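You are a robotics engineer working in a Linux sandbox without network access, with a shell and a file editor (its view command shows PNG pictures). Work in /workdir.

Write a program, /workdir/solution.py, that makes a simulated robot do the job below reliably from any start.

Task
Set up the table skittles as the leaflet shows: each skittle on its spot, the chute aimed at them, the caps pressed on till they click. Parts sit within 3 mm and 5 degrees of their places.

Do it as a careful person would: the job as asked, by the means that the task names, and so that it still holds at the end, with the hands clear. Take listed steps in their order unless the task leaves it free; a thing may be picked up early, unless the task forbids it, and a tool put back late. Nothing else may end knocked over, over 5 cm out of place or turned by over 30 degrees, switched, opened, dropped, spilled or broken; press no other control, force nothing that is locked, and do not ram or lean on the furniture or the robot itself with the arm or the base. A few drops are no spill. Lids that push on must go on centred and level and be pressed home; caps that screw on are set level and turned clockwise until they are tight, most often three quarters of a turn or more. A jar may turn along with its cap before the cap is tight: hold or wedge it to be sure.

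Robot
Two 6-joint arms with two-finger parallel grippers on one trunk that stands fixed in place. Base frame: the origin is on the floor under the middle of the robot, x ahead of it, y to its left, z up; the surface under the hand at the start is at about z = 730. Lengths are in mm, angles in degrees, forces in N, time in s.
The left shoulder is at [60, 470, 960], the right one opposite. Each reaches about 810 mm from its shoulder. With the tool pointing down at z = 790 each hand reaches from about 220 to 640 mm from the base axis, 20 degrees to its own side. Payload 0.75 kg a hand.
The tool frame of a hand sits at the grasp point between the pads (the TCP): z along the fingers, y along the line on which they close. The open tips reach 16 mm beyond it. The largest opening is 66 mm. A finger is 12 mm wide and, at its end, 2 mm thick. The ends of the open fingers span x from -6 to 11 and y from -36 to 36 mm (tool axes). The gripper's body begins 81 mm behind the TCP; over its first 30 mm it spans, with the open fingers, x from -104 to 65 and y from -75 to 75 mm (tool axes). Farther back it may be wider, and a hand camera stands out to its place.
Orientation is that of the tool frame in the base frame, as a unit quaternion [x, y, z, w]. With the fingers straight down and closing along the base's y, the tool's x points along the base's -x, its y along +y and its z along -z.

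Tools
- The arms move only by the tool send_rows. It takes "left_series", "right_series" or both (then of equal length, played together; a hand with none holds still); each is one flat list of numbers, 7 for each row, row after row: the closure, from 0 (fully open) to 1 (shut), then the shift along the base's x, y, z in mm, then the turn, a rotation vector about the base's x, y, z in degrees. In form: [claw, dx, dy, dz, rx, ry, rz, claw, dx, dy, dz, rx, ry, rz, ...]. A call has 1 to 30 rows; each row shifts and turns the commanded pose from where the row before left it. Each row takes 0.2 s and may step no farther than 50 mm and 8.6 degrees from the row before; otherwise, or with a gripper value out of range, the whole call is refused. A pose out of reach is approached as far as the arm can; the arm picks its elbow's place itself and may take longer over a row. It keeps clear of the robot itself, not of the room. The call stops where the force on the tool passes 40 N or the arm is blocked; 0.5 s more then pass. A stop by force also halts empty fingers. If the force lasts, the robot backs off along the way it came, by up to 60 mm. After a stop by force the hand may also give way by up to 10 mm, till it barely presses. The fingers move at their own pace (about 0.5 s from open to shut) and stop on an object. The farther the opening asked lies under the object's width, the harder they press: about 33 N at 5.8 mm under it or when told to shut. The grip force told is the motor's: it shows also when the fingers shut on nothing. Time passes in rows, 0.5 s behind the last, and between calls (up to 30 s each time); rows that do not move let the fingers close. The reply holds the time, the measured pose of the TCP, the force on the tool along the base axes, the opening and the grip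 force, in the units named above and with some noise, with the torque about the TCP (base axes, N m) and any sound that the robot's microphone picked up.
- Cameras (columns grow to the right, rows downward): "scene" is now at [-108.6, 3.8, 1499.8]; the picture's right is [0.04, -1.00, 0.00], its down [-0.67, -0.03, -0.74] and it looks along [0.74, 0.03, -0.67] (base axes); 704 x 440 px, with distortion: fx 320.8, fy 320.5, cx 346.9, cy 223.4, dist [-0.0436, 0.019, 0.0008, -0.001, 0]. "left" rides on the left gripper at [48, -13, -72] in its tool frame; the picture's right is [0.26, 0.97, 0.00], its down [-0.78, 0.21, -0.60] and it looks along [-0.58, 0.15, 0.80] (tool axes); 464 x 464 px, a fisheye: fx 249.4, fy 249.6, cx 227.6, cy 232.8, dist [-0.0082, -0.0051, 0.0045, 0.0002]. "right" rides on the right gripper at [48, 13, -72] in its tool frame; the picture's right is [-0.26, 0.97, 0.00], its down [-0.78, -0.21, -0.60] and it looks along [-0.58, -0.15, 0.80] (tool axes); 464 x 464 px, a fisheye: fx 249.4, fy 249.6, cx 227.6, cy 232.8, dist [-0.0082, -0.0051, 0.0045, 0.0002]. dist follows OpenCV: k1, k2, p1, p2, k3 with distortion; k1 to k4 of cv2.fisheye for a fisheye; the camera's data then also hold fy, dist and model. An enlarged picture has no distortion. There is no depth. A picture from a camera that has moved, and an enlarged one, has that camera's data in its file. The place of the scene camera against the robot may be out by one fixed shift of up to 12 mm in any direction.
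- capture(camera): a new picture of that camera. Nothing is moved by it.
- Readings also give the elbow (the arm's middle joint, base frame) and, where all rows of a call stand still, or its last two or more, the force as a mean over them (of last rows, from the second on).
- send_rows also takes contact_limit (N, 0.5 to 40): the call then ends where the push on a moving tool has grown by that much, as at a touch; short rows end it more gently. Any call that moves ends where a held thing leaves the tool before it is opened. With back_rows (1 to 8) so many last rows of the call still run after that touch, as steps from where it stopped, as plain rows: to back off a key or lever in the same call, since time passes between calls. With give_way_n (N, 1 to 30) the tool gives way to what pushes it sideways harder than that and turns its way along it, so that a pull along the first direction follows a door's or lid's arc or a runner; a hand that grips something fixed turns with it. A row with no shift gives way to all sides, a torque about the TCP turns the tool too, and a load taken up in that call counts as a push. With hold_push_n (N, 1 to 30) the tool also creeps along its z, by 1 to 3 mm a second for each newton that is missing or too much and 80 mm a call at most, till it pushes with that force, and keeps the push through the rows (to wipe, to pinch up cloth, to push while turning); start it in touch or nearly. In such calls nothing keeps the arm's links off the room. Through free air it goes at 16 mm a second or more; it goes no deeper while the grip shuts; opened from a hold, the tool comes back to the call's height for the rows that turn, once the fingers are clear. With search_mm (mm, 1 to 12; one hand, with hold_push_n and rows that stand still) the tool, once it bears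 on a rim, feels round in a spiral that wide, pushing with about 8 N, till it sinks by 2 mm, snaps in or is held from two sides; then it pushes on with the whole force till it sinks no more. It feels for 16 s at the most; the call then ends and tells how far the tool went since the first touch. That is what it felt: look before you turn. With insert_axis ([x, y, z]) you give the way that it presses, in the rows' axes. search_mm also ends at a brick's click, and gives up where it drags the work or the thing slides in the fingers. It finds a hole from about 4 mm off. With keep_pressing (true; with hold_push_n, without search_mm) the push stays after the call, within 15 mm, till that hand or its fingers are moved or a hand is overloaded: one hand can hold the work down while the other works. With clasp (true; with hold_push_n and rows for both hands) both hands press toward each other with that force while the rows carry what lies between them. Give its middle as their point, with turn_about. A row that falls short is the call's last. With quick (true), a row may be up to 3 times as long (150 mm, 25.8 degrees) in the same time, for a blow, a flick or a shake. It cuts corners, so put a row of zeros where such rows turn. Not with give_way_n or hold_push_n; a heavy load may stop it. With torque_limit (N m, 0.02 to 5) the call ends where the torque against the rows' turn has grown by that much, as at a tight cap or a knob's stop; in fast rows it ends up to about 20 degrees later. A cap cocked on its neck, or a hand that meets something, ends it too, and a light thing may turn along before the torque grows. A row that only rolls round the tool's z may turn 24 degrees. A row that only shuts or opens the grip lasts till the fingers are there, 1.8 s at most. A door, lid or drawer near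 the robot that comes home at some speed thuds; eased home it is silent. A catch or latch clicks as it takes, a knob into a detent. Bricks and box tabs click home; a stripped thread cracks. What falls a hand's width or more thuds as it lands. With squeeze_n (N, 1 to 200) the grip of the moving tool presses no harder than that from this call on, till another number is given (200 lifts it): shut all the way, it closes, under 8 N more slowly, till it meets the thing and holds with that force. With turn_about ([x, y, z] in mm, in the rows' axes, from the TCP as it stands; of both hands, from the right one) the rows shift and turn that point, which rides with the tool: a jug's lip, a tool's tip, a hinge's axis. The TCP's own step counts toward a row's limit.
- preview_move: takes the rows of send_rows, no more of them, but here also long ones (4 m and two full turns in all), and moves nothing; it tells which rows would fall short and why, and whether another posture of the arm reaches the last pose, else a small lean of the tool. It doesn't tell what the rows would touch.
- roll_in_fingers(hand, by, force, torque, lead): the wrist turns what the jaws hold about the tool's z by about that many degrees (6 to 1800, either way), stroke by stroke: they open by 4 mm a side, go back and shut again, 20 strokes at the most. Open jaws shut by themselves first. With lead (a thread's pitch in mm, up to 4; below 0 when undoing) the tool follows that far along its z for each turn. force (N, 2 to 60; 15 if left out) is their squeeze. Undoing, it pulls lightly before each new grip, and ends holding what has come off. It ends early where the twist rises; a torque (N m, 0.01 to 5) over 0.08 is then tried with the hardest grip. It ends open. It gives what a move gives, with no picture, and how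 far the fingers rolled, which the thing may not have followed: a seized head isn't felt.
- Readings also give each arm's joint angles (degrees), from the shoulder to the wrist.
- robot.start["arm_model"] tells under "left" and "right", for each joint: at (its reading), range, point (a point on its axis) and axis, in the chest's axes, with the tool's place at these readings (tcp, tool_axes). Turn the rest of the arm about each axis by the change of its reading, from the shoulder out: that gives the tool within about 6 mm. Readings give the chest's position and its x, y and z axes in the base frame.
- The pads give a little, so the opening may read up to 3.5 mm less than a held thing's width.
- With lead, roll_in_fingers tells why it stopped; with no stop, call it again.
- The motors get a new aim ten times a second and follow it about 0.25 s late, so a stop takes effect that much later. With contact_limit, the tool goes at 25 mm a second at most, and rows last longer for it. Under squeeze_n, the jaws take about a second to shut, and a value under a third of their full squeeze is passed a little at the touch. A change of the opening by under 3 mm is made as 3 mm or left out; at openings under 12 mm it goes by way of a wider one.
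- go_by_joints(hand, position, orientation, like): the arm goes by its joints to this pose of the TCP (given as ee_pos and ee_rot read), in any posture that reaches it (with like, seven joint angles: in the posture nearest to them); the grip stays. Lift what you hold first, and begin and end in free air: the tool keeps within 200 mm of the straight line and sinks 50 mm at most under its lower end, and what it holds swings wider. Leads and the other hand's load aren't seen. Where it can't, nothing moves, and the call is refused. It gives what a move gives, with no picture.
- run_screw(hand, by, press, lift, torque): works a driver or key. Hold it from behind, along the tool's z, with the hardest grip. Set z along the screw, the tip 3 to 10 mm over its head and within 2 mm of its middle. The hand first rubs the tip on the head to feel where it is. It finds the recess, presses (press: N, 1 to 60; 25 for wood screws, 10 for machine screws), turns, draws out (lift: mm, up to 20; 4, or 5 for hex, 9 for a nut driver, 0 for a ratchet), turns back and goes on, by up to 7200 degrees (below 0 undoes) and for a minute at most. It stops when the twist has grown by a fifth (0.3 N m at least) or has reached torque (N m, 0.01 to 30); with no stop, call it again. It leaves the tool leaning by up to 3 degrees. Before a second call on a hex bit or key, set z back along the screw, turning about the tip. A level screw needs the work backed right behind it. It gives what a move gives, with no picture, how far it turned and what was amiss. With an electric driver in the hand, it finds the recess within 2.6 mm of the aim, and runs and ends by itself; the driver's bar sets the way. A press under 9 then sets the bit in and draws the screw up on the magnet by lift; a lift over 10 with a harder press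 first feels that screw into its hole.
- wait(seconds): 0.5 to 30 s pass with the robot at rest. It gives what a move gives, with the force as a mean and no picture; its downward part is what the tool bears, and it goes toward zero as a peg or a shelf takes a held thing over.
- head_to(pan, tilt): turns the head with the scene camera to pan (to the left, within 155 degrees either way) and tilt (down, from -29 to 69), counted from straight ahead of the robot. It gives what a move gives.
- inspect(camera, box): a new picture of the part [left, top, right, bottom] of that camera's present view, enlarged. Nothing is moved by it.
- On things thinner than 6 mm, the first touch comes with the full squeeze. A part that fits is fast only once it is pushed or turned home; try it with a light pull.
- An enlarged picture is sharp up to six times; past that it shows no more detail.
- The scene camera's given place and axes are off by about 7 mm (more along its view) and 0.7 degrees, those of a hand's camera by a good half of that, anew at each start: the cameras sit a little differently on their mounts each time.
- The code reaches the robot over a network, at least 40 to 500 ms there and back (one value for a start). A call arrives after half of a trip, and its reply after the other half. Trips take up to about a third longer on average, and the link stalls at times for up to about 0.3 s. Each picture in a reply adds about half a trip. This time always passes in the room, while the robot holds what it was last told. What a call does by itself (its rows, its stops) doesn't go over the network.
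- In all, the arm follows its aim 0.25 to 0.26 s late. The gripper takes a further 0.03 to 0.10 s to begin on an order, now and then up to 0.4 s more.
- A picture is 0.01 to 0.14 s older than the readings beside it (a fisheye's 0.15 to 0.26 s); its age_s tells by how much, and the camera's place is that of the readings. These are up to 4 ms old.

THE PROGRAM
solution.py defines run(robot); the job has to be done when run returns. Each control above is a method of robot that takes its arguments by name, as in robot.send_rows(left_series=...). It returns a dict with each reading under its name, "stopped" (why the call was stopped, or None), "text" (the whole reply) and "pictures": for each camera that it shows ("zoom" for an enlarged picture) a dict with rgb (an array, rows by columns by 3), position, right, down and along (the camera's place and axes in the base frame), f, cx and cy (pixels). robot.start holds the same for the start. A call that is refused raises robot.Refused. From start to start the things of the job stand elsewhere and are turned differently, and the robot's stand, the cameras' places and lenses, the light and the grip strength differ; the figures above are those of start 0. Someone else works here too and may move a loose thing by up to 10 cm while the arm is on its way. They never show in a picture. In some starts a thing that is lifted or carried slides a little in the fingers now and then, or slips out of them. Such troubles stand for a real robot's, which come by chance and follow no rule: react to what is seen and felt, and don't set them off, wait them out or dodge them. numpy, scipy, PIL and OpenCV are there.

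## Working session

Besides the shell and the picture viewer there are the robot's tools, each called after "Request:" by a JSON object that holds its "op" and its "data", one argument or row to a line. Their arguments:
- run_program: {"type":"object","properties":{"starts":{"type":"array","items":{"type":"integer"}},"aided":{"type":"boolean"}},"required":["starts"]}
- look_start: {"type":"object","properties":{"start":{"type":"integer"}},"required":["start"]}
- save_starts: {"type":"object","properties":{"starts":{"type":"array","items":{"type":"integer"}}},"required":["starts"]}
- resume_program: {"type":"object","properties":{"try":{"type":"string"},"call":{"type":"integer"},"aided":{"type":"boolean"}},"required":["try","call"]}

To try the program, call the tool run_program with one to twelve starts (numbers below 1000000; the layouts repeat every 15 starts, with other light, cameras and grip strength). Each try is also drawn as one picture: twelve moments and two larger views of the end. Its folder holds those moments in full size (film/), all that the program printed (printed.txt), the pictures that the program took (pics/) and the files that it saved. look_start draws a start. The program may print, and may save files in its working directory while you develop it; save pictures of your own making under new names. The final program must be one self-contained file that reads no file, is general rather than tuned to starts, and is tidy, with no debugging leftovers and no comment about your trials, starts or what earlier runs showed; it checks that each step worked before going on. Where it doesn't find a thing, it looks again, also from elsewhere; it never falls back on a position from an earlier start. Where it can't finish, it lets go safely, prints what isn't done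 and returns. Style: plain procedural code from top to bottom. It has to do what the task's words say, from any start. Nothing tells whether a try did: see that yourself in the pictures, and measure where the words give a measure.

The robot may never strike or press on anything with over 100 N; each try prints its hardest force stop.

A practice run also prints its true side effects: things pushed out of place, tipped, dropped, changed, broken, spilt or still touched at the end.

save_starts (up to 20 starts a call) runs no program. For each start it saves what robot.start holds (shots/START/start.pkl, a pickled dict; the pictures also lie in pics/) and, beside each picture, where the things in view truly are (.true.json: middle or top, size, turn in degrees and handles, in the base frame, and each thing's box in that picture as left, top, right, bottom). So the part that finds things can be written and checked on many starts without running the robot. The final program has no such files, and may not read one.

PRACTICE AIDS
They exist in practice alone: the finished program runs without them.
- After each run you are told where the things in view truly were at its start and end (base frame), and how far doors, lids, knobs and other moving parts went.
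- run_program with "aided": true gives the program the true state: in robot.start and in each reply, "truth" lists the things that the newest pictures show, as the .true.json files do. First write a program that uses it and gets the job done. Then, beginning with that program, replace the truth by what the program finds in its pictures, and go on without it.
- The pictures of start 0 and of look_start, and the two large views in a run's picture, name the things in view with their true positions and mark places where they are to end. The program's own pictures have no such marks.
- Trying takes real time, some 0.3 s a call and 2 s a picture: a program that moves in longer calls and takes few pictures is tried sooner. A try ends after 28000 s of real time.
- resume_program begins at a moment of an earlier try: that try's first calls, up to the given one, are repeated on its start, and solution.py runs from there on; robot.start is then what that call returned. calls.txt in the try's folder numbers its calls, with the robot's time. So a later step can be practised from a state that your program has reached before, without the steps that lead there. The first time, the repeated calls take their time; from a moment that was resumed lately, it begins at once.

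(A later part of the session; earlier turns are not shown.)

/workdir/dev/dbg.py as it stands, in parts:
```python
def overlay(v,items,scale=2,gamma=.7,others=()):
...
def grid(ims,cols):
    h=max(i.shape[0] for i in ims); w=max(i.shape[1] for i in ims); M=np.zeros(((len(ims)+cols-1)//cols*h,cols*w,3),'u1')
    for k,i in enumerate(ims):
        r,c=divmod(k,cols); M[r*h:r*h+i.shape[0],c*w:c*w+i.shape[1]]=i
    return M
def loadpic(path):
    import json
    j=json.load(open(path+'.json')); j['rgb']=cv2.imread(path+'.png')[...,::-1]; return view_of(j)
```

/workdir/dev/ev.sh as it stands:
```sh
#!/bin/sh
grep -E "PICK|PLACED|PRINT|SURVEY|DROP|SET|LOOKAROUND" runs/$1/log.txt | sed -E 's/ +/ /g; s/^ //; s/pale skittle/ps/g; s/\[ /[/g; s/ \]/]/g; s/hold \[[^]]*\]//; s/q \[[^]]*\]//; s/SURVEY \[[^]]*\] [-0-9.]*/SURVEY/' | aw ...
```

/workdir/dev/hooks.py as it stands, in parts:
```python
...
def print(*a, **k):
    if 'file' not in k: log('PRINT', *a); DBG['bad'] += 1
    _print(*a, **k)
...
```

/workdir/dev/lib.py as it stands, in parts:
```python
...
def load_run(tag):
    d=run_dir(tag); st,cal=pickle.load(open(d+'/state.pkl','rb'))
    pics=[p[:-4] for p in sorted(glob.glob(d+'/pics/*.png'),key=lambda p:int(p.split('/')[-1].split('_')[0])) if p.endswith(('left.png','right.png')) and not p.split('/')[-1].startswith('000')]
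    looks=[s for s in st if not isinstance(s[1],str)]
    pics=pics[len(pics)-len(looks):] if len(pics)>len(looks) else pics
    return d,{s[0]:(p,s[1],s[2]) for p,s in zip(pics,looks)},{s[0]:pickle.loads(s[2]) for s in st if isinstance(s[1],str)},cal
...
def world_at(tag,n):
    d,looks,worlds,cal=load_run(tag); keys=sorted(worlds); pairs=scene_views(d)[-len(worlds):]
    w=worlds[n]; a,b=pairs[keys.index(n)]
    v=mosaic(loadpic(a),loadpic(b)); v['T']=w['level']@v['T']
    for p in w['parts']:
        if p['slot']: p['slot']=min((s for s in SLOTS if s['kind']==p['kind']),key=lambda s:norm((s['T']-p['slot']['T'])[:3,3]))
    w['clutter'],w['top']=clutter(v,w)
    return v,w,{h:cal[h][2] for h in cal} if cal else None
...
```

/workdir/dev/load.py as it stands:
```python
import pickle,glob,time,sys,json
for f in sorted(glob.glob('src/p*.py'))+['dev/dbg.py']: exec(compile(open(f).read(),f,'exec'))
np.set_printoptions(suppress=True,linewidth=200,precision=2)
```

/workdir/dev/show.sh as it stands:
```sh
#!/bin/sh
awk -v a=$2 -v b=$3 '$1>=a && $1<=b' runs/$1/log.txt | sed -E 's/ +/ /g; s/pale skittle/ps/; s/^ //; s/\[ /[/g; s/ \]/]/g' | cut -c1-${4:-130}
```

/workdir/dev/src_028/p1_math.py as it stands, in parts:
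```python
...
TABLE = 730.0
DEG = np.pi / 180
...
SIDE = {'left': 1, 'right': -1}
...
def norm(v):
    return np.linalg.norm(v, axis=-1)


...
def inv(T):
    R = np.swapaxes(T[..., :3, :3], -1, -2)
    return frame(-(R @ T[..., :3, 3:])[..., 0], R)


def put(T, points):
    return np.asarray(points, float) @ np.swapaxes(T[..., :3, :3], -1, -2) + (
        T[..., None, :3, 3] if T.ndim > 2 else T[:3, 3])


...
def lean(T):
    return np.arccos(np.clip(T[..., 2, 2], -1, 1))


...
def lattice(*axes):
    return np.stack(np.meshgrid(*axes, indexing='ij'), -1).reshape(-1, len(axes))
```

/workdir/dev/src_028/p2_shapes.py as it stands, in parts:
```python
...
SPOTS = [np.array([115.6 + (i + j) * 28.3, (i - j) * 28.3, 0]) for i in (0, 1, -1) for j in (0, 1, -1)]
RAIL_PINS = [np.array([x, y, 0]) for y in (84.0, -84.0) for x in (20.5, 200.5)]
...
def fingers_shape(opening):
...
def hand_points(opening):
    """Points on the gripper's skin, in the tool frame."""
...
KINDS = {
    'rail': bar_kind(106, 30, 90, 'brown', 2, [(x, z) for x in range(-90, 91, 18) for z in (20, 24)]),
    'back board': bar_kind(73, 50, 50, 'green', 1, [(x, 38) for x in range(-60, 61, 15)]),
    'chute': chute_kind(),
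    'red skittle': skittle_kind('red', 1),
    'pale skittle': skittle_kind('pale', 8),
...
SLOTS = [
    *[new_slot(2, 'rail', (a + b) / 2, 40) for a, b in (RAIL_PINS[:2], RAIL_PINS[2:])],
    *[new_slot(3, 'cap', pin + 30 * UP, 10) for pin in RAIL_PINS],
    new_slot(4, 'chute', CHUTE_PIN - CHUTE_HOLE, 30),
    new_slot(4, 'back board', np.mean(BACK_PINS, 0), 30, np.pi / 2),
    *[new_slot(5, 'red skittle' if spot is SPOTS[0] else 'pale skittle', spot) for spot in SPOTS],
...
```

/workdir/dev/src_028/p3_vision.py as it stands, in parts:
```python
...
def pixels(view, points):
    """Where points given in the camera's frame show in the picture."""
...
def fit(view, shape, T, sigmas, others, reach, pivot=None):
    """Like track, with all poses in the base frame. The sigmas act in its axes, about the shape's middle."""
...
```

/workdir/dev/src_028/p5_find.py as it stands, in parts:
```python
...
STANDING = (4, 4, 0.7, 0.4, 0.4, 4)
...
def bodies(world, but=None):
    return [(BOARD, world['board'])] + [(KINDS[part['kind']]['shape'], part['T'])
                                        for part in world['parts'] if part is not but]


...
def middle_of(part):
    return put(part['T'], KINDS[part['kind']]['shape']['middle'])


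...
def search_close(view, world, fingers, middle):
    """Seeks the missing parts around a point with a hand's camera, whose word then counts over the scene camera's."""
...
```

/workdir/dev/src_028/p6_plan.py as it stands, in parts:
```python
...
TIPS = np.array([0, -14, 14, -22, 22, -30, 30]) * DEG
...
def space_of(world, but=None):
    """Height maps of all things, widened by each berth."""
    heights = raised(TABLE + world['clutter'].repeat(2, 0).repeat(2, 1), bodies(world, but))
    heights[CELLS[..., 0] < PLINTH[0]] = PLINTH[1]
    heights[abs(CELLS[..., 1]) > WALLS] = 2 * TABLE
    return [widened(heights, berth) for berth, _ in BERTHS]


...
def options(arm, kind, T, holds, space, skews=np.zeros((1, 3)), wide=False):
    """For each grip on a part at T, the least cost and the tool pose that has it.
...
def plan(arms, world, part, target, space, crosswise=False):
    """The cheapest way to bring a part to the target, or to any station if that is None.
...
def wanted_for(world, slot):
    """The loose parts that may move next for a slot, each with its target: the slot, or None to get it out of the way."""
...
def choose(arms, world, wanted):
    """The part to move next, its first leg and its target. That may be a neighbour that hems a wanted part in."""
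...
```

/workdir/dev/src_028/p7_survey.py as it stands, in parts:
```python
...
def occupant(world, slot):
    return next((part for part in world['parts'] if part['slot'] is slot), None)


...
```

View /workdir/v/see.jpg

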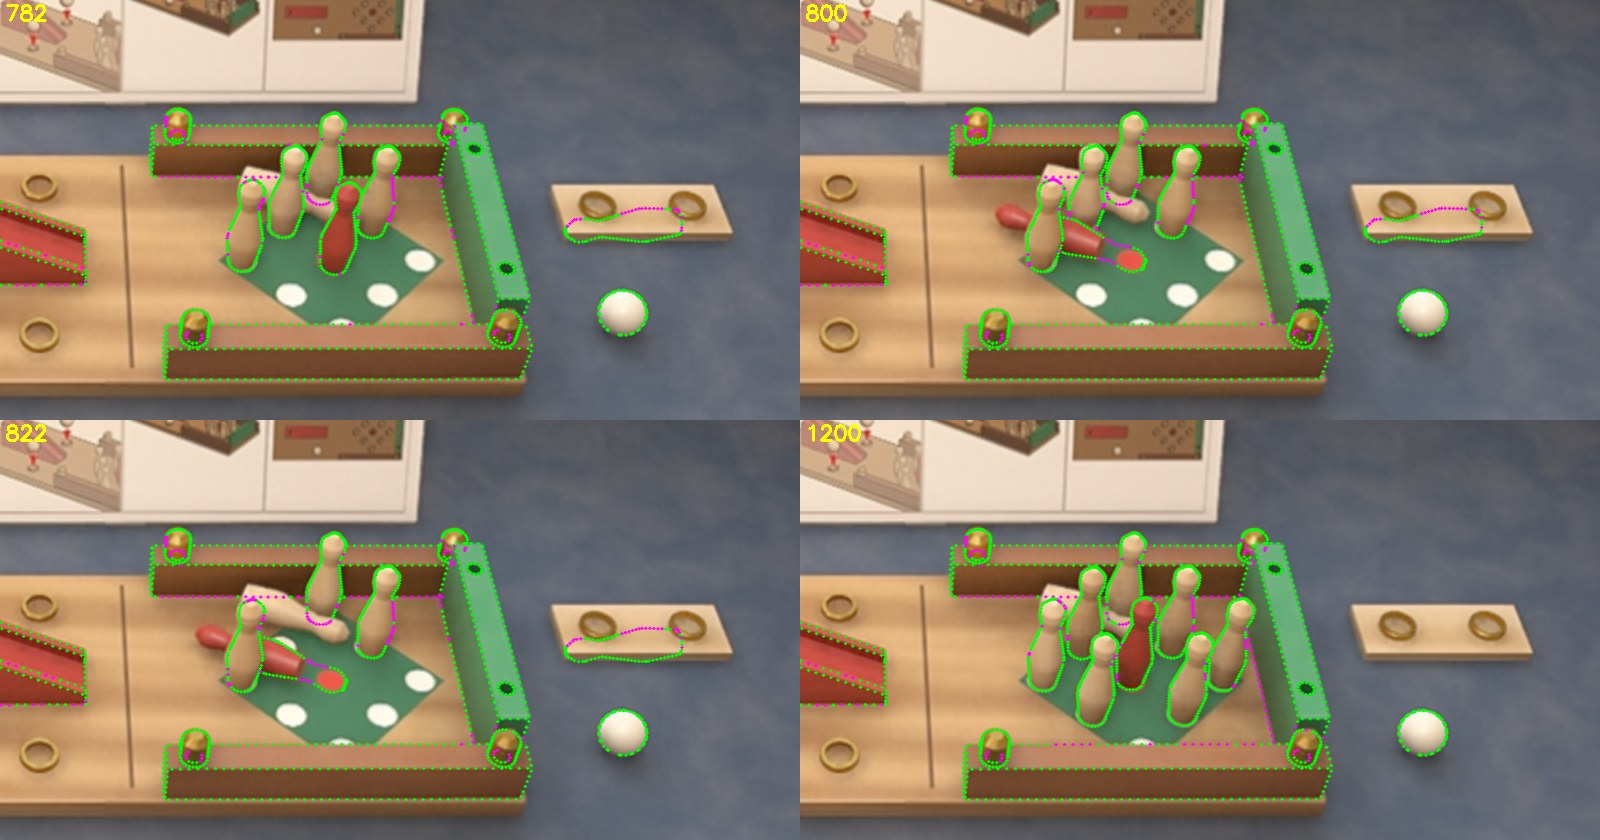

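```bash
cd /workdir && export OMP_NUM_THREADS=1 OPENBLAS_NUM_THREADS=1 && cat > dev/t80.py <<'EOF'
exec(open('dev/lib.py').read())
import copy,time
d,looks,worlds,cal=load_run('028_start149')
v,w,arms=world_at('028_start149',1200)
ims=[]
aims=[a for h in ('left','right') for a in lattice([330, 500, 670], SIDE[h] * np.array([60, 250, 440]), [TABLE])]
ns=[n for n in sorted(looks) if 1200<n<1240]
print(len(ns))
for n in ns:
    p,T,items=looks[n]; vv=loadpic(p); vv['T']=T
    fing=(fingers_shape(items[0][1]),T@items[0][2])
    aim=T[:3,3]+T[:3,2]*(TABLE-T[2,3])/T[2,2]
    ww={**w,'parts':list(w['parts'])}; t=time.time()
    search_close(vv,ww,fing,aim)
    new=ww['parts'][len(w['parts']):]
    sh=KINDS['pale skittle']['shape']
    print(n,aim.round(),[(middle_of(q).round(),round(lean(q['T']),2),round(fit(vv,sh,q['T'],STANDING,[*bodies(w),fing],4)['share'],2),round(fit(vv,sh,q['T'],STANDING,[*bodies(w),fing],4)['sight'],2)) for q in new],'%.1f'%(time.time()-t))
    if norm(aim[:2]-[560,-160])<200: ims.append(overlay(vv,[(sh,inv(T)@q['T']) for q in new],1.5))
cv2.imwrite('v/see.jpg',grid(ims,2),[1,88])
EOF
python dev/t80.py
```

```text
13
1203 [329.  62. 730.] [] 1.4
1205 [331. 250. 730.] [] 0.6
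1207 [329. 438. 730.] [] 0.7
1210 [498.  61. 730.] [] 6.5
1213 [499. 250. 730.] [] 2.9
1215 [498. 440. 730.] [] 1.3
1217 [665.  66. 730.] [] 7.8
1219 [669. 250. 730.] [] 3.3
1221 [670. 439. 730.] [] 1.5
1227 [330. -61. 730.] [] 0.9
1230 [ 328. -249.  730.] [] 0.2
1233 [ 331. -442.  730.] [] 0.1
1236 [498. -61. 730.] [(array([ 576., -158.,  757.]), np.float64(1.65), np.float64(0.99), np.float64(0.78))] 5.4
```

View /workdir/v/see.jpg

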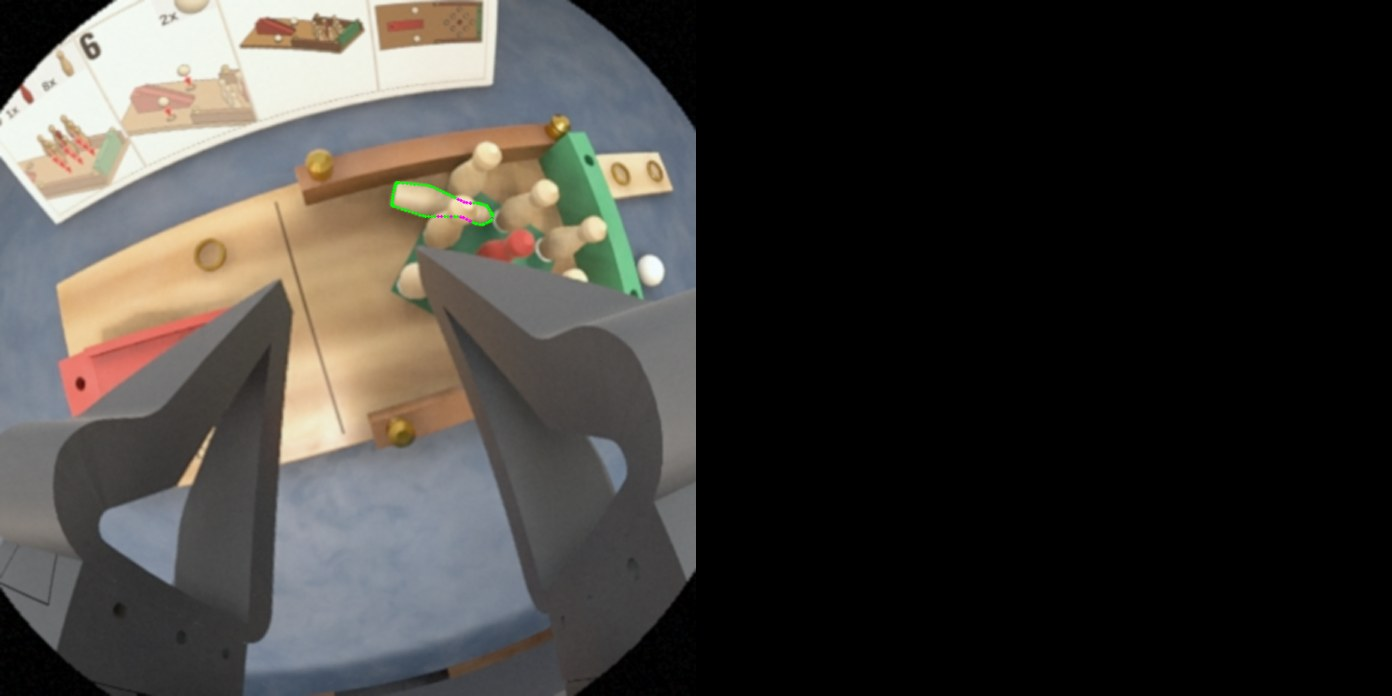

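```bash
cd /workdir && export OMP_NUM_THREADS=1 OPENBLAS_NUM_THREADS=1 && cat > dev/t81.py <<'EOF'
exec(open('dev/lib.py').read())
import copy,time
d,looks,worlds,cal=load_run('028_start149')
v,w,arms=world_at('028_start149',1200)
p,T,items=looks[1236]; vv=loadpic(p); vv['T']=T
fing=(fingers_shape(items[0][1]),T@items[0][2])
search_close(vv,w,fing,np.array([500,-60,730]))
part=w['parts'][-1]
print(put(inv(w['board'])@part['T'],[(0,0,0),(0,0,23),(0,0,72)]), RAIL_PINS)
slot=[s for s in SLOTS if s['kind']=='pale skittle' and not occupant(w,s)][0]
cl={**w,'parts':[q for q in w['parts'] if 'skittle' not in q['kind'] or q is part]}
t=time.time()
print(plan(arms,cl,part,None,space_of(cl,part))[0],time.time()-t)
print(plan(arms,cl,part,None,space_of(cl,part),True)[0],time.time()-t)
r=choose(arms,w,wanted_for(w,slot)); print(r[0] and middle_of(r[0]),time.time()-t)
about=KINDS['pale skittle']
for op in (34,30,28,26):
    about['jaws'][0]['hand']=hand_points(op)
    print(op,plan(arms,cl,part,None,space_of(cl,part))[0])
EOF
python dev/t81.py; cat dev/t32.py
```

```text
[[ 65.55  61.96  12.38]
 [ 86.41  52.45  10.48]
 [130.84  32.19   6.44]] [array([20.5, 84. ,  0. ]), array([200.5,  84. ,   0. ]), array([ 20.5, -84. ,   0. ]), array([200.5, -84. ,   0. ])]
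inf 0.02089858055114746
6.787754534376005 1.2771129608154297
None 1.5351581573486328
34 inf
30 4.696577119661253
28 4.696577119661253
26 4.688312428349628
# Monte Carlo: can the planner recover a fallen part?  t32.py kind n seed
exec(open('dev/lib.py').read())
kind=sys.argv[1].replace('_',' '); N=int(sys.argv[2]); rng=np.random.default_rng(int(sys.argv[3])); about=KINDS[kind]
base=[]
for tag in ('020_start3','020_start4','020_start5','020_start8','019_start1'):
    d,looks,worlds,cal=load_run(tag)
    ns=[n for n,w in sorted(worlds.items()) if n>80 and open_slots({**w,'parts':[{**p,'slot':p['slot'] and min((s for s in SLOTS if s['kind']==p['kind']),key=lambda s:norm((s['T']-p['slot']['T'])[:3,3]))} for p in w['parts']]})[:1] and sum(1 for p in w['parts'] if p['slot'])==dict(rail=0,cap=3,chute=6).get(kind,7 if kind=='back board' else 11)] or [sorted(worlds)[2]]
    base.append(world_at(tag,ns[0]))
ok=0; bad=[]
for i in range(N):
    v,w,arms=base[i%len(base)]; w={**w,'parts':[dict(p) for p in w['parts']],'variety':0}
    slot=[s for s in open_slots(w) if s['kind']==kind][0]
    part=[p for p in w['parts'] if p['kind']==kind and not p['slot']][0]; H=space_of(w,part)[0]
    while True:
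        p=np.array([rng.uniform(270,660),rng.uniform(-450,350),0]); g=ground_under(w,p); yaw=rng.uniform(0,6.28)
        T=frame(g,rot(2,yaw))@about['rests'][min(int(sys.argv[4]) if len(sys.argv)>4 else 1,len(about['rests'])-1)]
        h=H[cell_of(put(T,np.vstack([about['shape']['edges'][:,:3]])))]
        if abs(h-g[2]).max()<1: break
    part['T']=T; t0=time.time(); legs=[]
    for k in range(6):
        mv,leg,target=choose(arms,w,[(part,w['board']@slot['T'])])
        if not leg: legs.append('FAIL'); break
        legs.append(('' if mv is part else mv['kind']+':')+'%s%.0f>%.0f%s'%(leg['arm']['hand'][0],np.arccos(-leg['start'][2,2])/DEG,np.arccos(-(leg['to']@leg['hold'])[2,2])/DEG,'^' if lean(leg['to'])<.1 else '|' if abs(leg['to'][2,0])>.9 and not about['round'] else '_'))
        if leg['arrives']: ok+=1; break
        mv.update(T=leg['to'],slot=None)
    if not (leg and leg['arrives']):
        H=np.clip((space_of(w)[0]-TABLE)*2.5,0,255).astype('u1'); H=cv2.applyColorMap(H,cv2.COLORMAP_JET); r,c=cell_of(T[:3,3]); cv2.circle(H,(int(c),int(r)),5,(255,255,255),1)
        H=H[::-1,::-1][60:,60:-30].copy(); cv2.putText(H,str(i),(5,20),0,.7,(255,255,255),2); bad.append(H); cv2.imwrite('v/bad_%s.jpg'%kind[0],grid(bad,3))
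    print(i,g.round(),'yaw %.0f'%(yaw/DEG),' '.join(legs),'%.0fs'%(time.time()-t0),flush=True)
print(kind,ok,'of',N)
```

```bash
cd /workdir && export OMP_NUM_THREADS=1 OPENBLAS_NUM_THREADS=1 && dev/ev.sh 028_start146 80 260 | head -24; echo; dev/ev.sh 028_start153 850 1500 | cut -c1-110 | head -70
```

```text
102 308 PLACED rail [-0.7 0.2 -0.1] yaw -0.2
107 318 SURVEY missing [] fallen [] filled 1
107 318 PICK rail left [654.1 52.2 745.]  tilt 34 tip -30  -> [325. 15. 730.] False
116 344 SET
117 348 DROP rail [601.4 44.3 70.2]
119 350 PRINT (practice drop of the rail)
124 362 SURVEY missing [] fallen ['rail'] filled 1
124 362 PICK rail left [663.2 40. 739.]  tilt 41 tip 0  -> [295. -0. 836.] False
127 394 PRINT the rail is not where it was seen
132 410 SURVEY missing [] fallen ['rail'] filled 1
132 410 PRINT no rail is within reach
134 410 SURVEY missing [] fallen ['rail'] filled 1
134 410 PRINT no rail is within reach
136 410 SURVEY missing [] fallen ['rail'] filled 1
136 410 PRINT no rail is within reach
138 410 SURVEY missing [] fallen ['rail'] filled 1
138 410 PRINT no rail is within reach
140 410 SURVEY missing [] fallen ['rail'] filled 1
140 410 PRINT no rail is within reach
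142 410 SURVEY missing [] fallen ['rail'] filled 1
142 410 PRINT no rail is within reach
144 410 SURVEY missing [] fallen ['rail'] filled 1
144 410 PRINT no rail is within reach
146 410 SURVEY missing [] fallen ['rail'] filled 1

855 1927 DROP ball [784.6 -397.4 15.9]
857 1929 PRINT (practice drop of the ball)
862 1942 SURVEY missing [] fallen [] filled 18
862 1942 PICK ball right [784.9 -401.6 743.8]  tilt 41 tip 8  -> [480.2 -7.5 750.4] True
873 1976 DROP ball [563.1 -176.8 114.8]
875 1978 PRINT (practice drop of the ball)
879 1985 SURVEY missing [] fallen ['red skittle', 'ps'] filled 16
879 1985 PICK ps right [541.9 -136.5 784.]  tilt 0 tip -0  -> [265. 0. 730.] False
888 2026 SET
901 2063 SURVEY missing [] fallen ['red skittle', 'ps'] filled 15
901 2063 PICK ps right [577.5 -106.7 757.5]  tilt 7 tip 0  -> [385. -35.9 742.4] False
904 2077 PRINT the ps is not where it was seen
909 2096 SURVEY missing [] fallen ['red skittle', 'ps'] filled 15
909 2096 PICK ps right [512.4 -221.5 784.]  tilt 17 tip 0  -> [310. 0. 730.] False
918 2125 SET
930 2155 SURVEY missing [] fallen ['red skittle', 'ps'] filled 14
930 2155 PICK ps right [485.1 -194.4 784.]  tilt 8 tip -0  -> [355. 0. 730.] False
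938 2172 SET
950 2200 SURVEY missing [] fallen ['red skittle', 'ps'] filled 13
950 2200 PICK red skittle right [496.6 -210.4 757.5]  tilt 17 tip 0  -> [416.1 -317.9 742.4] False
959 2217 SET
960 2224 DROP red skittle [437.8 -293.6 99.3]
962 2226 PRINT (practice drop of the red skittle)
967 2235 SURVEY missing [] fallen ['ps', 'red skittle'] filled 13
967 2235 PICK ps right [356.1 -0.2 766.]  tilt 17 tip 0  -> [570.3 -165.2 748.] True
988 2285 PLACED ps [-0.3 -0.8 0.] yaw -0.0
993 2296 SURVEY missing [] fallen ['ps', 'red skittle'] filled 14
993 2296 PICK ps right [310.6 -1.4 766.]  tilt 0 tip 0  -> [542.1 -136.9 748.] True
1013 2338 PLACED ps [0.3 -1.2 0.] yaw -0.0
1018 2347 SURVEY missing [] fallen ['ps', 'red skittle'] filled 15
1018 2347 PICK red skittle right [431.5 -361.6 739.5]  tilt 40 tip 0  -> [310. -0. 730.] False
1027 2366 SET
1035 2388 PICK red skittle right [308.6 0.2 766.]  tilt 8 tip 0  -> [542. -193.5 748.] True
1060 2441 PLACED red skittle [0.5 -0.4 0.1] yaw -0.0
1065 2452 SURVEY missing [] fallen ['ps'] filled 16
1065 2452 PICK ps right [265.1 0.4 766.]  tilt 17 tip 0  -> [513.6 -221.8 748.] True
1076 2483 DROP ps [384.4 -171.2 25.3]
1078 2486 PRINT (practice drop of the ps)
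1083 2494 SURVEY missing [] fallen ['ps', 'ps'] filled 16
1083 2494 PICK ps right [373.1 -242.8 739.5]  tilt 45 tip 0  -> [513.6 -221.8 748.] True
1104 2558 PLACED ps [-0.3 0.5 0.] yaw 0.0
1109 2569 SURVEY missing [] fallen ['ps'] filled 17
1109 2569 PICK ps right [572.9 -383.4 739.5]  tilt 7 tip 0  -> [401.1 -17.9 742.4] False
1112 2582 PRINT the ps is not where it was seen
1117 2593 SURVEY missing ['ps'] fallen [] filled 17
1117 2593 LOOKAROUND
1155 2752 PICK ps right [513.8 -166.3 784.]  tilt 8 tip -0  -> [265. 0. 730.] False
1164 2780 SET
1177 2814 SURVEY missing [] fallen ['ps'] filled 16
1177 2814 PICK ps right [540.8 -137.2 784.]  tilt 8 tip 0  -> [310. 0. 730.] False
1186 2842 SET
1198 2871 SURVEY missing [] fallen ['ps'] filled 15
1198 2871 PICK ps right [514.3 -221.4 784.]  tilt 8 tip 0  -> [355. 0. 730.] False
1207 2897 SET
1220 2932 SURVEY missing [] fallen ['ps'] filled 14
1220 2932 PICK red skittle right [541.6 -194. 784.1]  tilt 8 tip -0  -> [265. -60. 730.] False
1229 2958 SET
1242 2994 SURVEY missing [] fallen ['ps'] filled 13
1242 2994 PICK ps right [569.6 -164.9 784.]  tilt 17 tip -0  -> [400. -0. 730.] False
1251 3019 SET
1263 3048 SURVEY missing [] fallen ['ps'] filled 12
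1263 3048 PICK ps right [570.6 -222.4 784.]  tilt 0 tip 0  -> [310. -60. 730.] False
1272 3072 SET
1284 3100 SURVEY missing [] fallen ['ps'] filled 11
1284 3100 PICK ps right [598.6 -193.4 784.]  tilt 17 tip 0  -> [415. 45. 730.] False
1293 3124 SET
1306 3160 SURVEY missing [] fallen ['ps'] filled 10
1306 3160 PICK ps right [594.8 -110.9 757.4]  tilt 40 tip -0  -> [367.1 -268.9 742.4] False
1315 3183 SET
1324 3212 PICK ps right [385.1 -299.5 739.5]  tilt 40 tip 0  -> [598.7 -193.5 748.] True
```

```bash
cd /workdir && export OMP_NUM_THREADS=1 OPENBLAS_NUM_THREADS=1 && dev/ev.sh 028_start153 1325 2500 | grep -vE "SET|PLACED" | cut -c1-100 | head -60; cat > dev/t80.py <<'EOF'
exec(open('dev/lib.py').read())
tag=sys.argv[1]; ims=[]
for n in map(int,sys.argv[2:]):
    v,w,arms=world_at(tag,n)
    im=overlay(v,[(s,inv(v['T'])@T) for s,T in bodies(w)[1:]],1.5)
    c=pixels(v,put(inv(v['T']),put(w['board'],SPOTS[0]*.4)))*1.5
    x,y=c.astype(int); im=cv2.copyMakeBorder(im,400,400,500,500,0); im=im[y+400-230:y+400+130,x+500-400:x+500+400].copy(); cv2.putText(im,str(n),(5,20),0,.7,(0,255,255),2); ims.append(im)
cv2.imwrite('v/see.jpg',grid(ims,2),[1,88])
EOF
python dev/t80.py 028_start153 879 1109 1306 $(grep SURVEY runs/028_start153/log.txt | tail -1 | awk '{print $1}')
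```

```text
1334 3234 PRINT the right arm was stopped: stopped in row 4 (right hand): the held thing left the to
1339 3242 SURVEY missing [] fallen ['ps'] filled 10
1339 3242 PICK ps right [400.4 -0.1 766.]  tilt 8 tip 0  -> [598.6 -193.5 748.] True
1363 3306 SURVEY missing [] fallen ['ps'] filled 11
1363 3306 PICK ps right [415.7 45.2 766.]  tilt 17 tip 0  -> [570.4 -165.2 748.] True
1388 3358 SURVEY missing [] fallen ['ps'] filled 12
1388 3358 PICK ps right [356. -0.2 766.]  tilt 8 tip 0  -> [542.1 -136.9 748.] True
1437 3456 SURVEY missing [] fallen ['ps'] filled 13
1437 3456 PICK ps right [310.6 -59.6 766.]  tilt 17 tip 0  -> [570.3 -221.8 748.] True
1461 3508 SURVEY missing [] fallen ['ps'] filled 14
1461 3508 PICK red skittle right [265.1 -60. 766.]  tilt 8 tip 0  -> [542. -193.5 748.] True
1486 3561 SURVEY missing [] fallen ['ps'] filled 15
1486 3561 PICK ps right [310.5 -1.3 766.]  tilt 17 tip 0  -> [513.7 -165.2 748.] True
1519 3628 SURVEY missing [] fallen ['ps'] filled 16
1519 3628 PICK ps right [264.6 -0.9 766.]  tilt 8 tip 0  -> [513.6 -221.8 748.] True
1544 3684 SURVEY missing [] fallen ['ps'] filled 17
1544 3684 PICK ps right [404. -283.4 739.5]  tilt 7 tip 0  -> [401.1 -17.9 742.4] False
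1561 3724 PICK ps right [370.5 0.9 739.5]  tilt 40 tip -0  -> [265. 0. 730.] False
1578 3769 PICK ps right [265.6 0.5 766.]  tilt 17 tip 0  -> [485.3 -193.4 748.] True
1604 3828 SURVEY missing [] fallen [] filled 18
1604 3828 PICK ps right [569.7 -222. 784.]  tilt 17 tip -0  -> [265. 0. 730.] False
1626 3882 SURVEY missing [] fallen [] filled 17
1626 3882 PICK ps right [264.9 0. 766.]  tilt 0 tip 0  -> [570.2 -221.9 748.] True
1652 3944 SURVEY missing ['ball'] fallen [] filled 18
1652 3944 LOOKAROUND
1665 3984 PICK ball left [466.3 80.7 761.8]  tilt 8 tip -2  -> [480.2 -7.5 750.4] True
1670 3998 PRINT the ball is not where it was seen
1675 4011 SURVEY missing ['ball'] fallen [] filled 18
1675 4011 LOOKAROUND
1706 4109 PRINT no ball is within reach
1708 4109 SURVEY missing ['ball'] fallen [] filled 18
1708 4109 LOOKAROUND
1721 4154 PICK ball left [462.8 103.6 761.8]  tilt 8 tip -2  -> [480.1 -7.5 750.4] True
1724 4166 PRINT the ball is not where it was seen
1729 4180 SURVEY missing ['ball'] fallen [] filled 18
1729 4180 LOOKAROUND
1742 4222 PICK ball right [597.7 -44.8 761.8]  tilt 25 tip -10  -> [480.2 -7.5 750.4] True
1745 4232 PRINT the ball is not where it was seen
1750 4245 SURVEY missing ['ball'] fallen [] filled 18
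1750 4245 LOOKAROUND
1763 4287 PICK ball right [509.2 -42.4 761.9]  tilt 17 tip 3  -> [480.2 -7.5 750.4] True
1766 4300 PRINT the ball is not where it was seen
1771 4314 SURVEY missing ['ball'] fallen [] filled 18
1771 4314 LOOKAROUND
1784 4356 PICK ball left [467.2 97.6 761.8]  tilt 8 tip -2  -> [480.2 -7.5 750.4] True
1787 4368 PRINT the ball is not where it was seen
1792 4381 SURVEY missing ['ball'] fallen [] filled 18
1792 4381 LOOKAROUND
1798 4402 PICK ball right [464. -42.9 761.9]  tilt 8 tip 2  -> [480.2 -7.5 750.4] True
1801 4414 PRINT the ball is not where it was seen
1806 4429 SURVEY missing ['ball'] fallen [] filled 18
1806 4429 PRINT not done: ball
```

View /workdir/v/see.jpg

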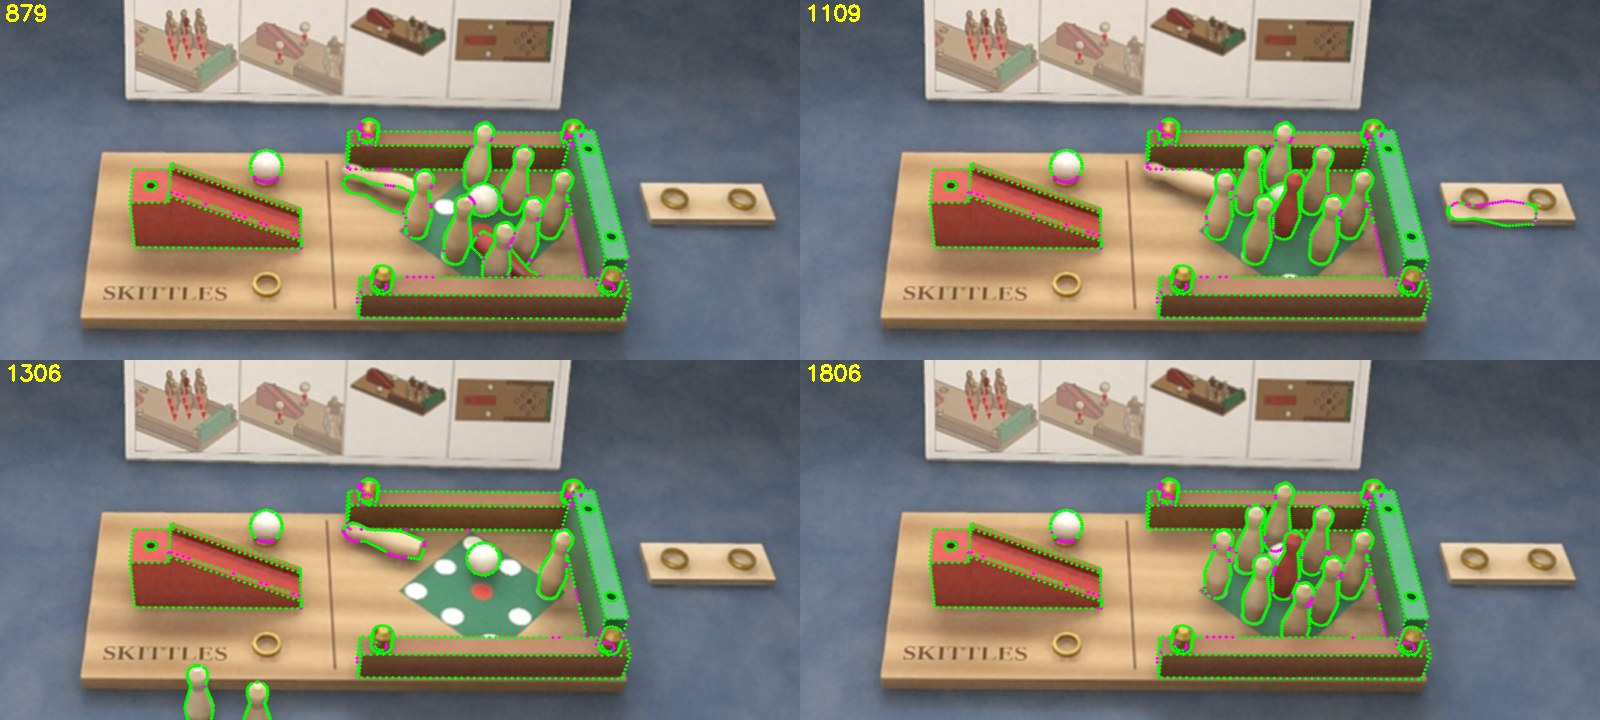

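```bash
cd /workdir && export OMP_NUM_THREADS=1 OPENBLAS_NUM_THREADS=1 && dev/ev.sh 028_start147 80 400 | cut -c1-110 | head -36; dev/show.sh 028_start146 124 132 | head -50 | cut -c1-90; python dev/t80.py 028_start146 124 132; cp v/see.jpg v/a.jpg; python dev/see.py 028_start146 1.5 $(grep -E "^ *12[5-7] .*fit rail" runs/028_start146/log.txt | awk '{print $1}' | sort -u); python - <<'EOF'
import cv2,numpy as np
a=cv2.imread('v/a.jpg');b=cv2.imread('v/see.jpg');W=max(a.shape[1],b.shape[1])
cv2.imwrite('v/see.jpg',np.vstack([cv2.copyMakeBorder(x,0,0,0,W-x.shape[1],0) for x in (a,b)]))
EOF
```

```text
88 295 DROP rail [512.3 -145.3 76.1]
90 297 PRINT (practice drop of the rail)
95 308 SURVEY missing ['rail'] fallen [] filled 0
95 308 LOOKAROUND
125 530 PICK rail left [342.7 50.4 756.9]  tilt 41 tip -0  -> [400. 300. 836.] False
128 553 PRINT the rail is not where it was seen
133 583 SURVEY missing ['rail'] fallen [] filled 0
133 583 LOOKAROUND
163 797 PICK rail left [342.9 50.8 756.9]  tilt 37 tip -0  -> [372. 292.5 836.] False
166 822 PRINT the rail is not where it was seen
171 846 SURVEY missing ['rail'] fallen [] filled 0
171 846 LOOKAROUND
201 1065 PICK rail right [342.5 50.6 756.9]  tilt 37 tip -0  -> [383. -322.5 836.] False
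204 1087 PRINT the rail is not where it was seen
209 1111 SURVEY missing ['rail'] fallen [] filled 0
209 1111 LOOKAROUND
241 1349 PICK rail right [348.4 -241.8 852.]  tilt 45 tip 0  -> [335.3 -155.8 748.] True
244 1358 PRINT the rail is not where it was seen
249 1375 SURVEY missing ['rail'] fallen [] filled 0
249 1375 LOOKAROUND
299 1712 PICK rail left [634.3 106.4 745.]  tilt 16 tip -14  -> [335.3 -155.8 748.] True
338 1787 PLACED rail [-0.5 -0.2 -0.] yaw -0.0
343 1801 SURVEY missing ['rail'] fallen [] filled 1
343 1801 LOOKAROUND
373 2016 PICK rail right [343. 49.9 756.9]  tilt 37 tip 0  -> [383. -322.5 836.] False
376 2039 PRINT the rail is not where it was seen
381 2062 SURVEY missing ['rail'] fallen [] filled 1
381 2062 LOOKAROUND
388 2132 PICK rail right [344.5 72.4 757.]  tilt 37 tip -0  -> [400. -300. 836.] False
391 2155 PRINT the rail is not where it was seen
396 2181 SURVEY missing ['rail'] fallen [] filled 1
396 2181 LOOKAROUND
124 362 SURVEY [516.6 -64.6] -90.8 missing [] fallen ['rail'] filled 1
124 362 PICK rail left [663.2 40. 739.] hold [94.4 12.7 15.] tilt 41 tip 0 q [-25. 67. 48.
126 394 lower 74 miss [-2.8 2.5 -8.7] rot 1.4 F [-6.6 2.6 1.5]
127 394 fit rail share 0.22 sight 0.60 n 21 [1.2 1.2 0.] [-0. 0. 1.]
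127 394 fit rail share 0.09 sight 0.18 n 2 [4.9 -2.3 0.2] [0. -0. -1.1]
127 394 fit rail share 0.11 sight 0.23 n 4 [1.6 0.9 -0.] [-0. 0. 0.2]
127 394 fit rail share 0.14 sight 0.30 n 7 [2.1 0.3 0.] [-0. 0. 0.6]
127 394 fit rail share 0.19 sight 0.36 n 10 [2.3 0.8 -0.] [-0. -0. 0.5]
127 394 fit rail share 0.18 sight 0.42 n 12 [2. -1.2 0.] [-0. 0. 1.]
127 394 fit rail share 0.17 sight 0.46 n 12 [0.2 -2.9 0.1] [0. 0. 0.3]
127 394 fit rail share 0.19 sight 0.51 n 15 [0.4 0.6 -0.] [-0. 0. 0.4]
127 394 fit rail share 0.21 sight 0.57 n 19 [1.5 -0.3 0.] [-0. 0. 1.2]
127 394 fit rail share 0.20 sight 0.63 n 19 [0.3 -1.1 -0.] [-0. 0. 0.5]
127 394 fit rail share 0.23 sight 0.68 n 24 [0.9 1. -0.1] [-0. 0. 0.9]
127 394 fit rail share 0.17 sight 0.72 n 19 [-0.2 0. 0.] [0. -0. 0.3]
127 394 fit rail share 0.17 sight 0.75 n 19 [0.1 -0. -0.] [-0. 0. 0.8]
127 394 fit rail share 0.16 sight 0.80 n 19 [-0.3 0. -0.] [0. -0. -0.2]
127 394 fit rail share 0.16 sight 0.82 n 19 [0.1 -0. -0.1] [0. 0. -0.5]
127 394 fit rail share 0.16 sight 0.75 n 18 [-0.3 0. -0.] [0. -0. -0.1]
127 394 fit rail share 0.18 sight 0.73 n 19 [-0.7 0. -0.] [-0. 0. 1.3]
127 394 PRINT the rail is not where it was seen
132 410 SURVEY [516.6 -64.6] -90.8 missing [] fallen ['rail'] filled 1
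132 410 PRINT no rail is within reach
```

View /workdir/v/see.jpg

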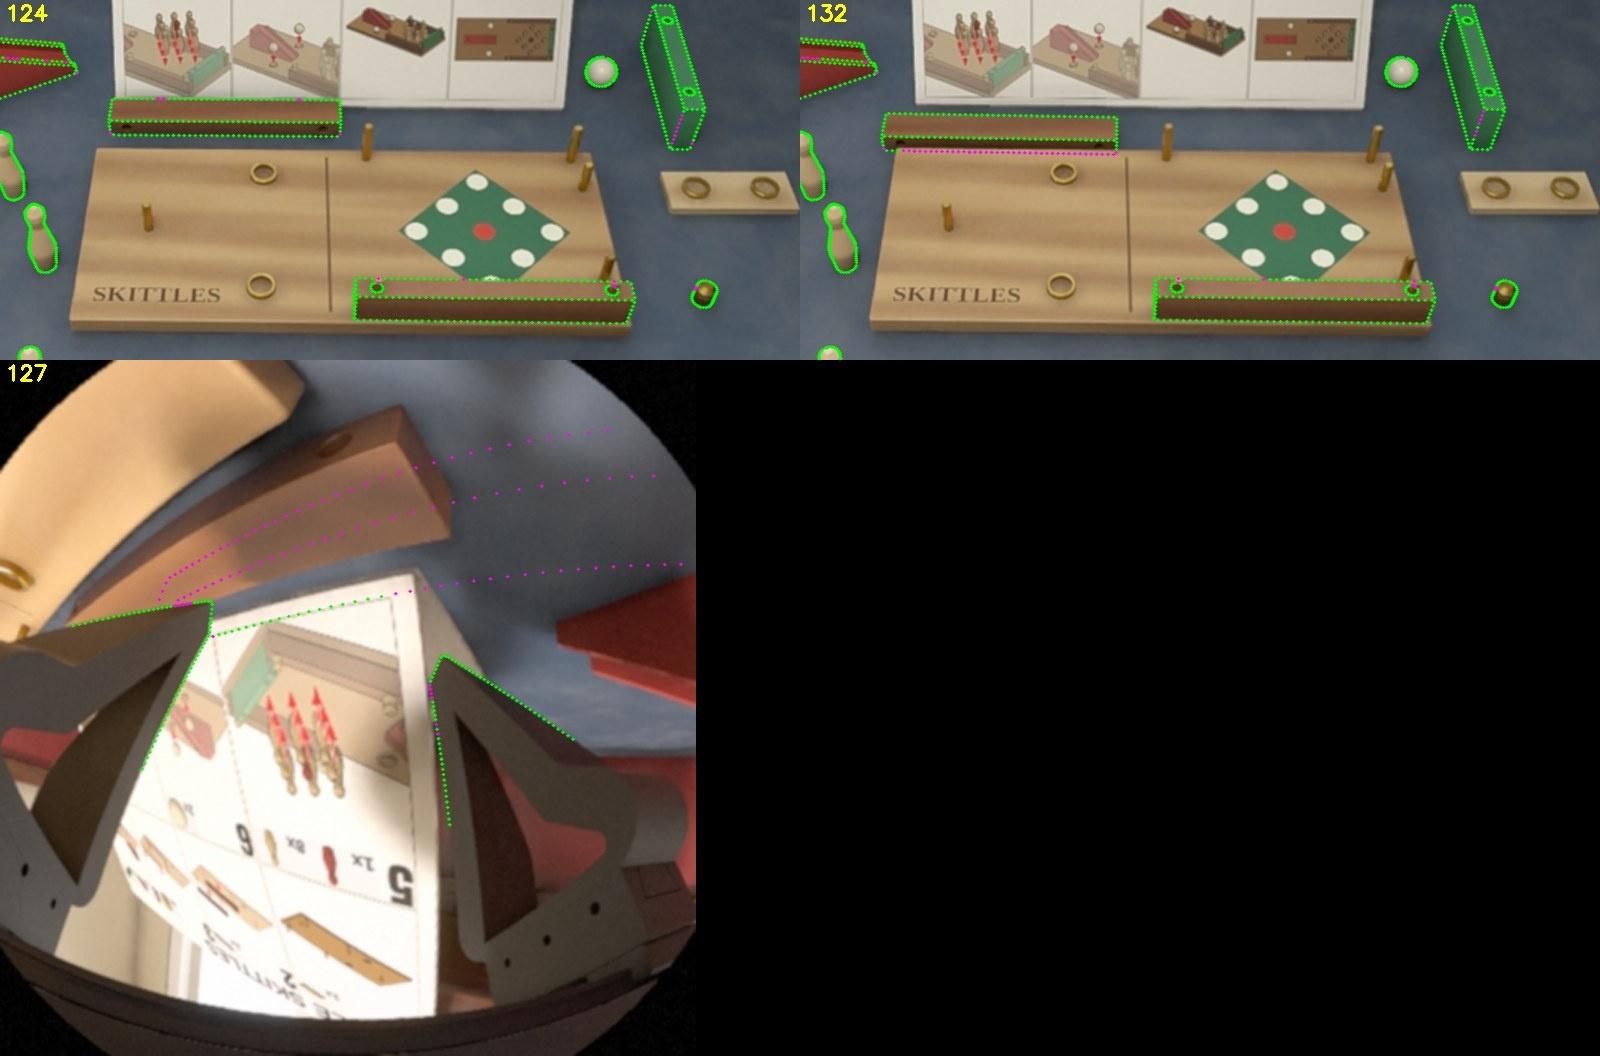

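```bash
cd /workdir && export OMP_NUM_THREADS=1 OPENBLAS_NUM_THREADS=1 && cat > dev/t81.py <<'EOF'
exec(open('dev/lib.py').read())
v,w,arms=world_at('028_start146',132)
part=[p for p in w['parts'] if p['kind']=='rail' and not p['slot']][0]
about=KINDS['rail']; space=space_of(w,part)
for op in (48,40):
  about['jaws'][1]['hand']=hand_points(op)
  for tip in TIPS:
    c=[options(arm,'rail',part['T'],about['grips'],space,np.outer([tip],part['T'][:3,0]))[0] for arm in arms.values()]
    print(op,round(tip/DEG),[(np.isfinite(x).sum(),x.min().round(1)) for x in c])
EOF
python dev/t81.py; python dev/t80.py 028_start147 95 343; cp v/see.jpg v/a.jpg; python dev/see.py 028_start147 1.1 $(grep -E "^ *(128|244) .*fit rail" runs/028_start147/log.txt | awk '{print $1}' | sort -u) 98; python - <<'EOF'
import cv2,numpy as np
a=cv2.imread('v/a.jpg');b=cv2.imread('v/see.jpg');W=max(a.shape[1],b.shape[1])
cv2.imwrite('v/see.jpg',np.vstack([cv2.copyMakeBorder(x,0,0,0,W-x.shape[1],0) for x in (a,b)]))
EOF
```

```text
48 0 [(np.int64(0), np.float64(inf)), (np.int64(0), np.float64(inf))]
48 -14 [(np.int64(0), np.float64(inf)), (np.int64(0), np.float64(inf))]
48 14 [(np.int64(0), np.float64(inf)), (np.int64(0), np.float64(inf))]
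48 -22 [(np.int64(0), np.float64(inf)), (np.int64(0), np.float64(inf))]
48 22 [(np.int64(0), np.float64(inf)), (np.int64(0), np.float64(inf))]
48 -30 [(np.int64(0), np.float64(inf)), (np.int64(0), np.float64(inf))]
48 30 [(np.int64(0), np.float64(inf)), (np.int64(0), np.float64(inf))]
40 0 [(np.int64(0), np.float64(inf)), (np.int64(0), np.float64(inf))]
40 -14 [(np.int64(0), np.float64(inf)), (np.int64(0), np.float64(inf))]
40 14 [(np.int64(0), np.float64(inf)), (np.int64(0), np.float64(inf))]
40 -22 [(np.int64(0), np.float64(inf)), (np.int64(0), np.float64(inf))]
40 22 [(np.int64(0), np.float64(inf)), (np.int64(0), np.float64(inf))]
40 -30 [(np.int64(0), np.float64(inf)), (np.int64(0), np.float64(inf))]
40 30 [(np.int64(0), np.float64(inf)), (np.int64(0), np.float64(inf))]
```

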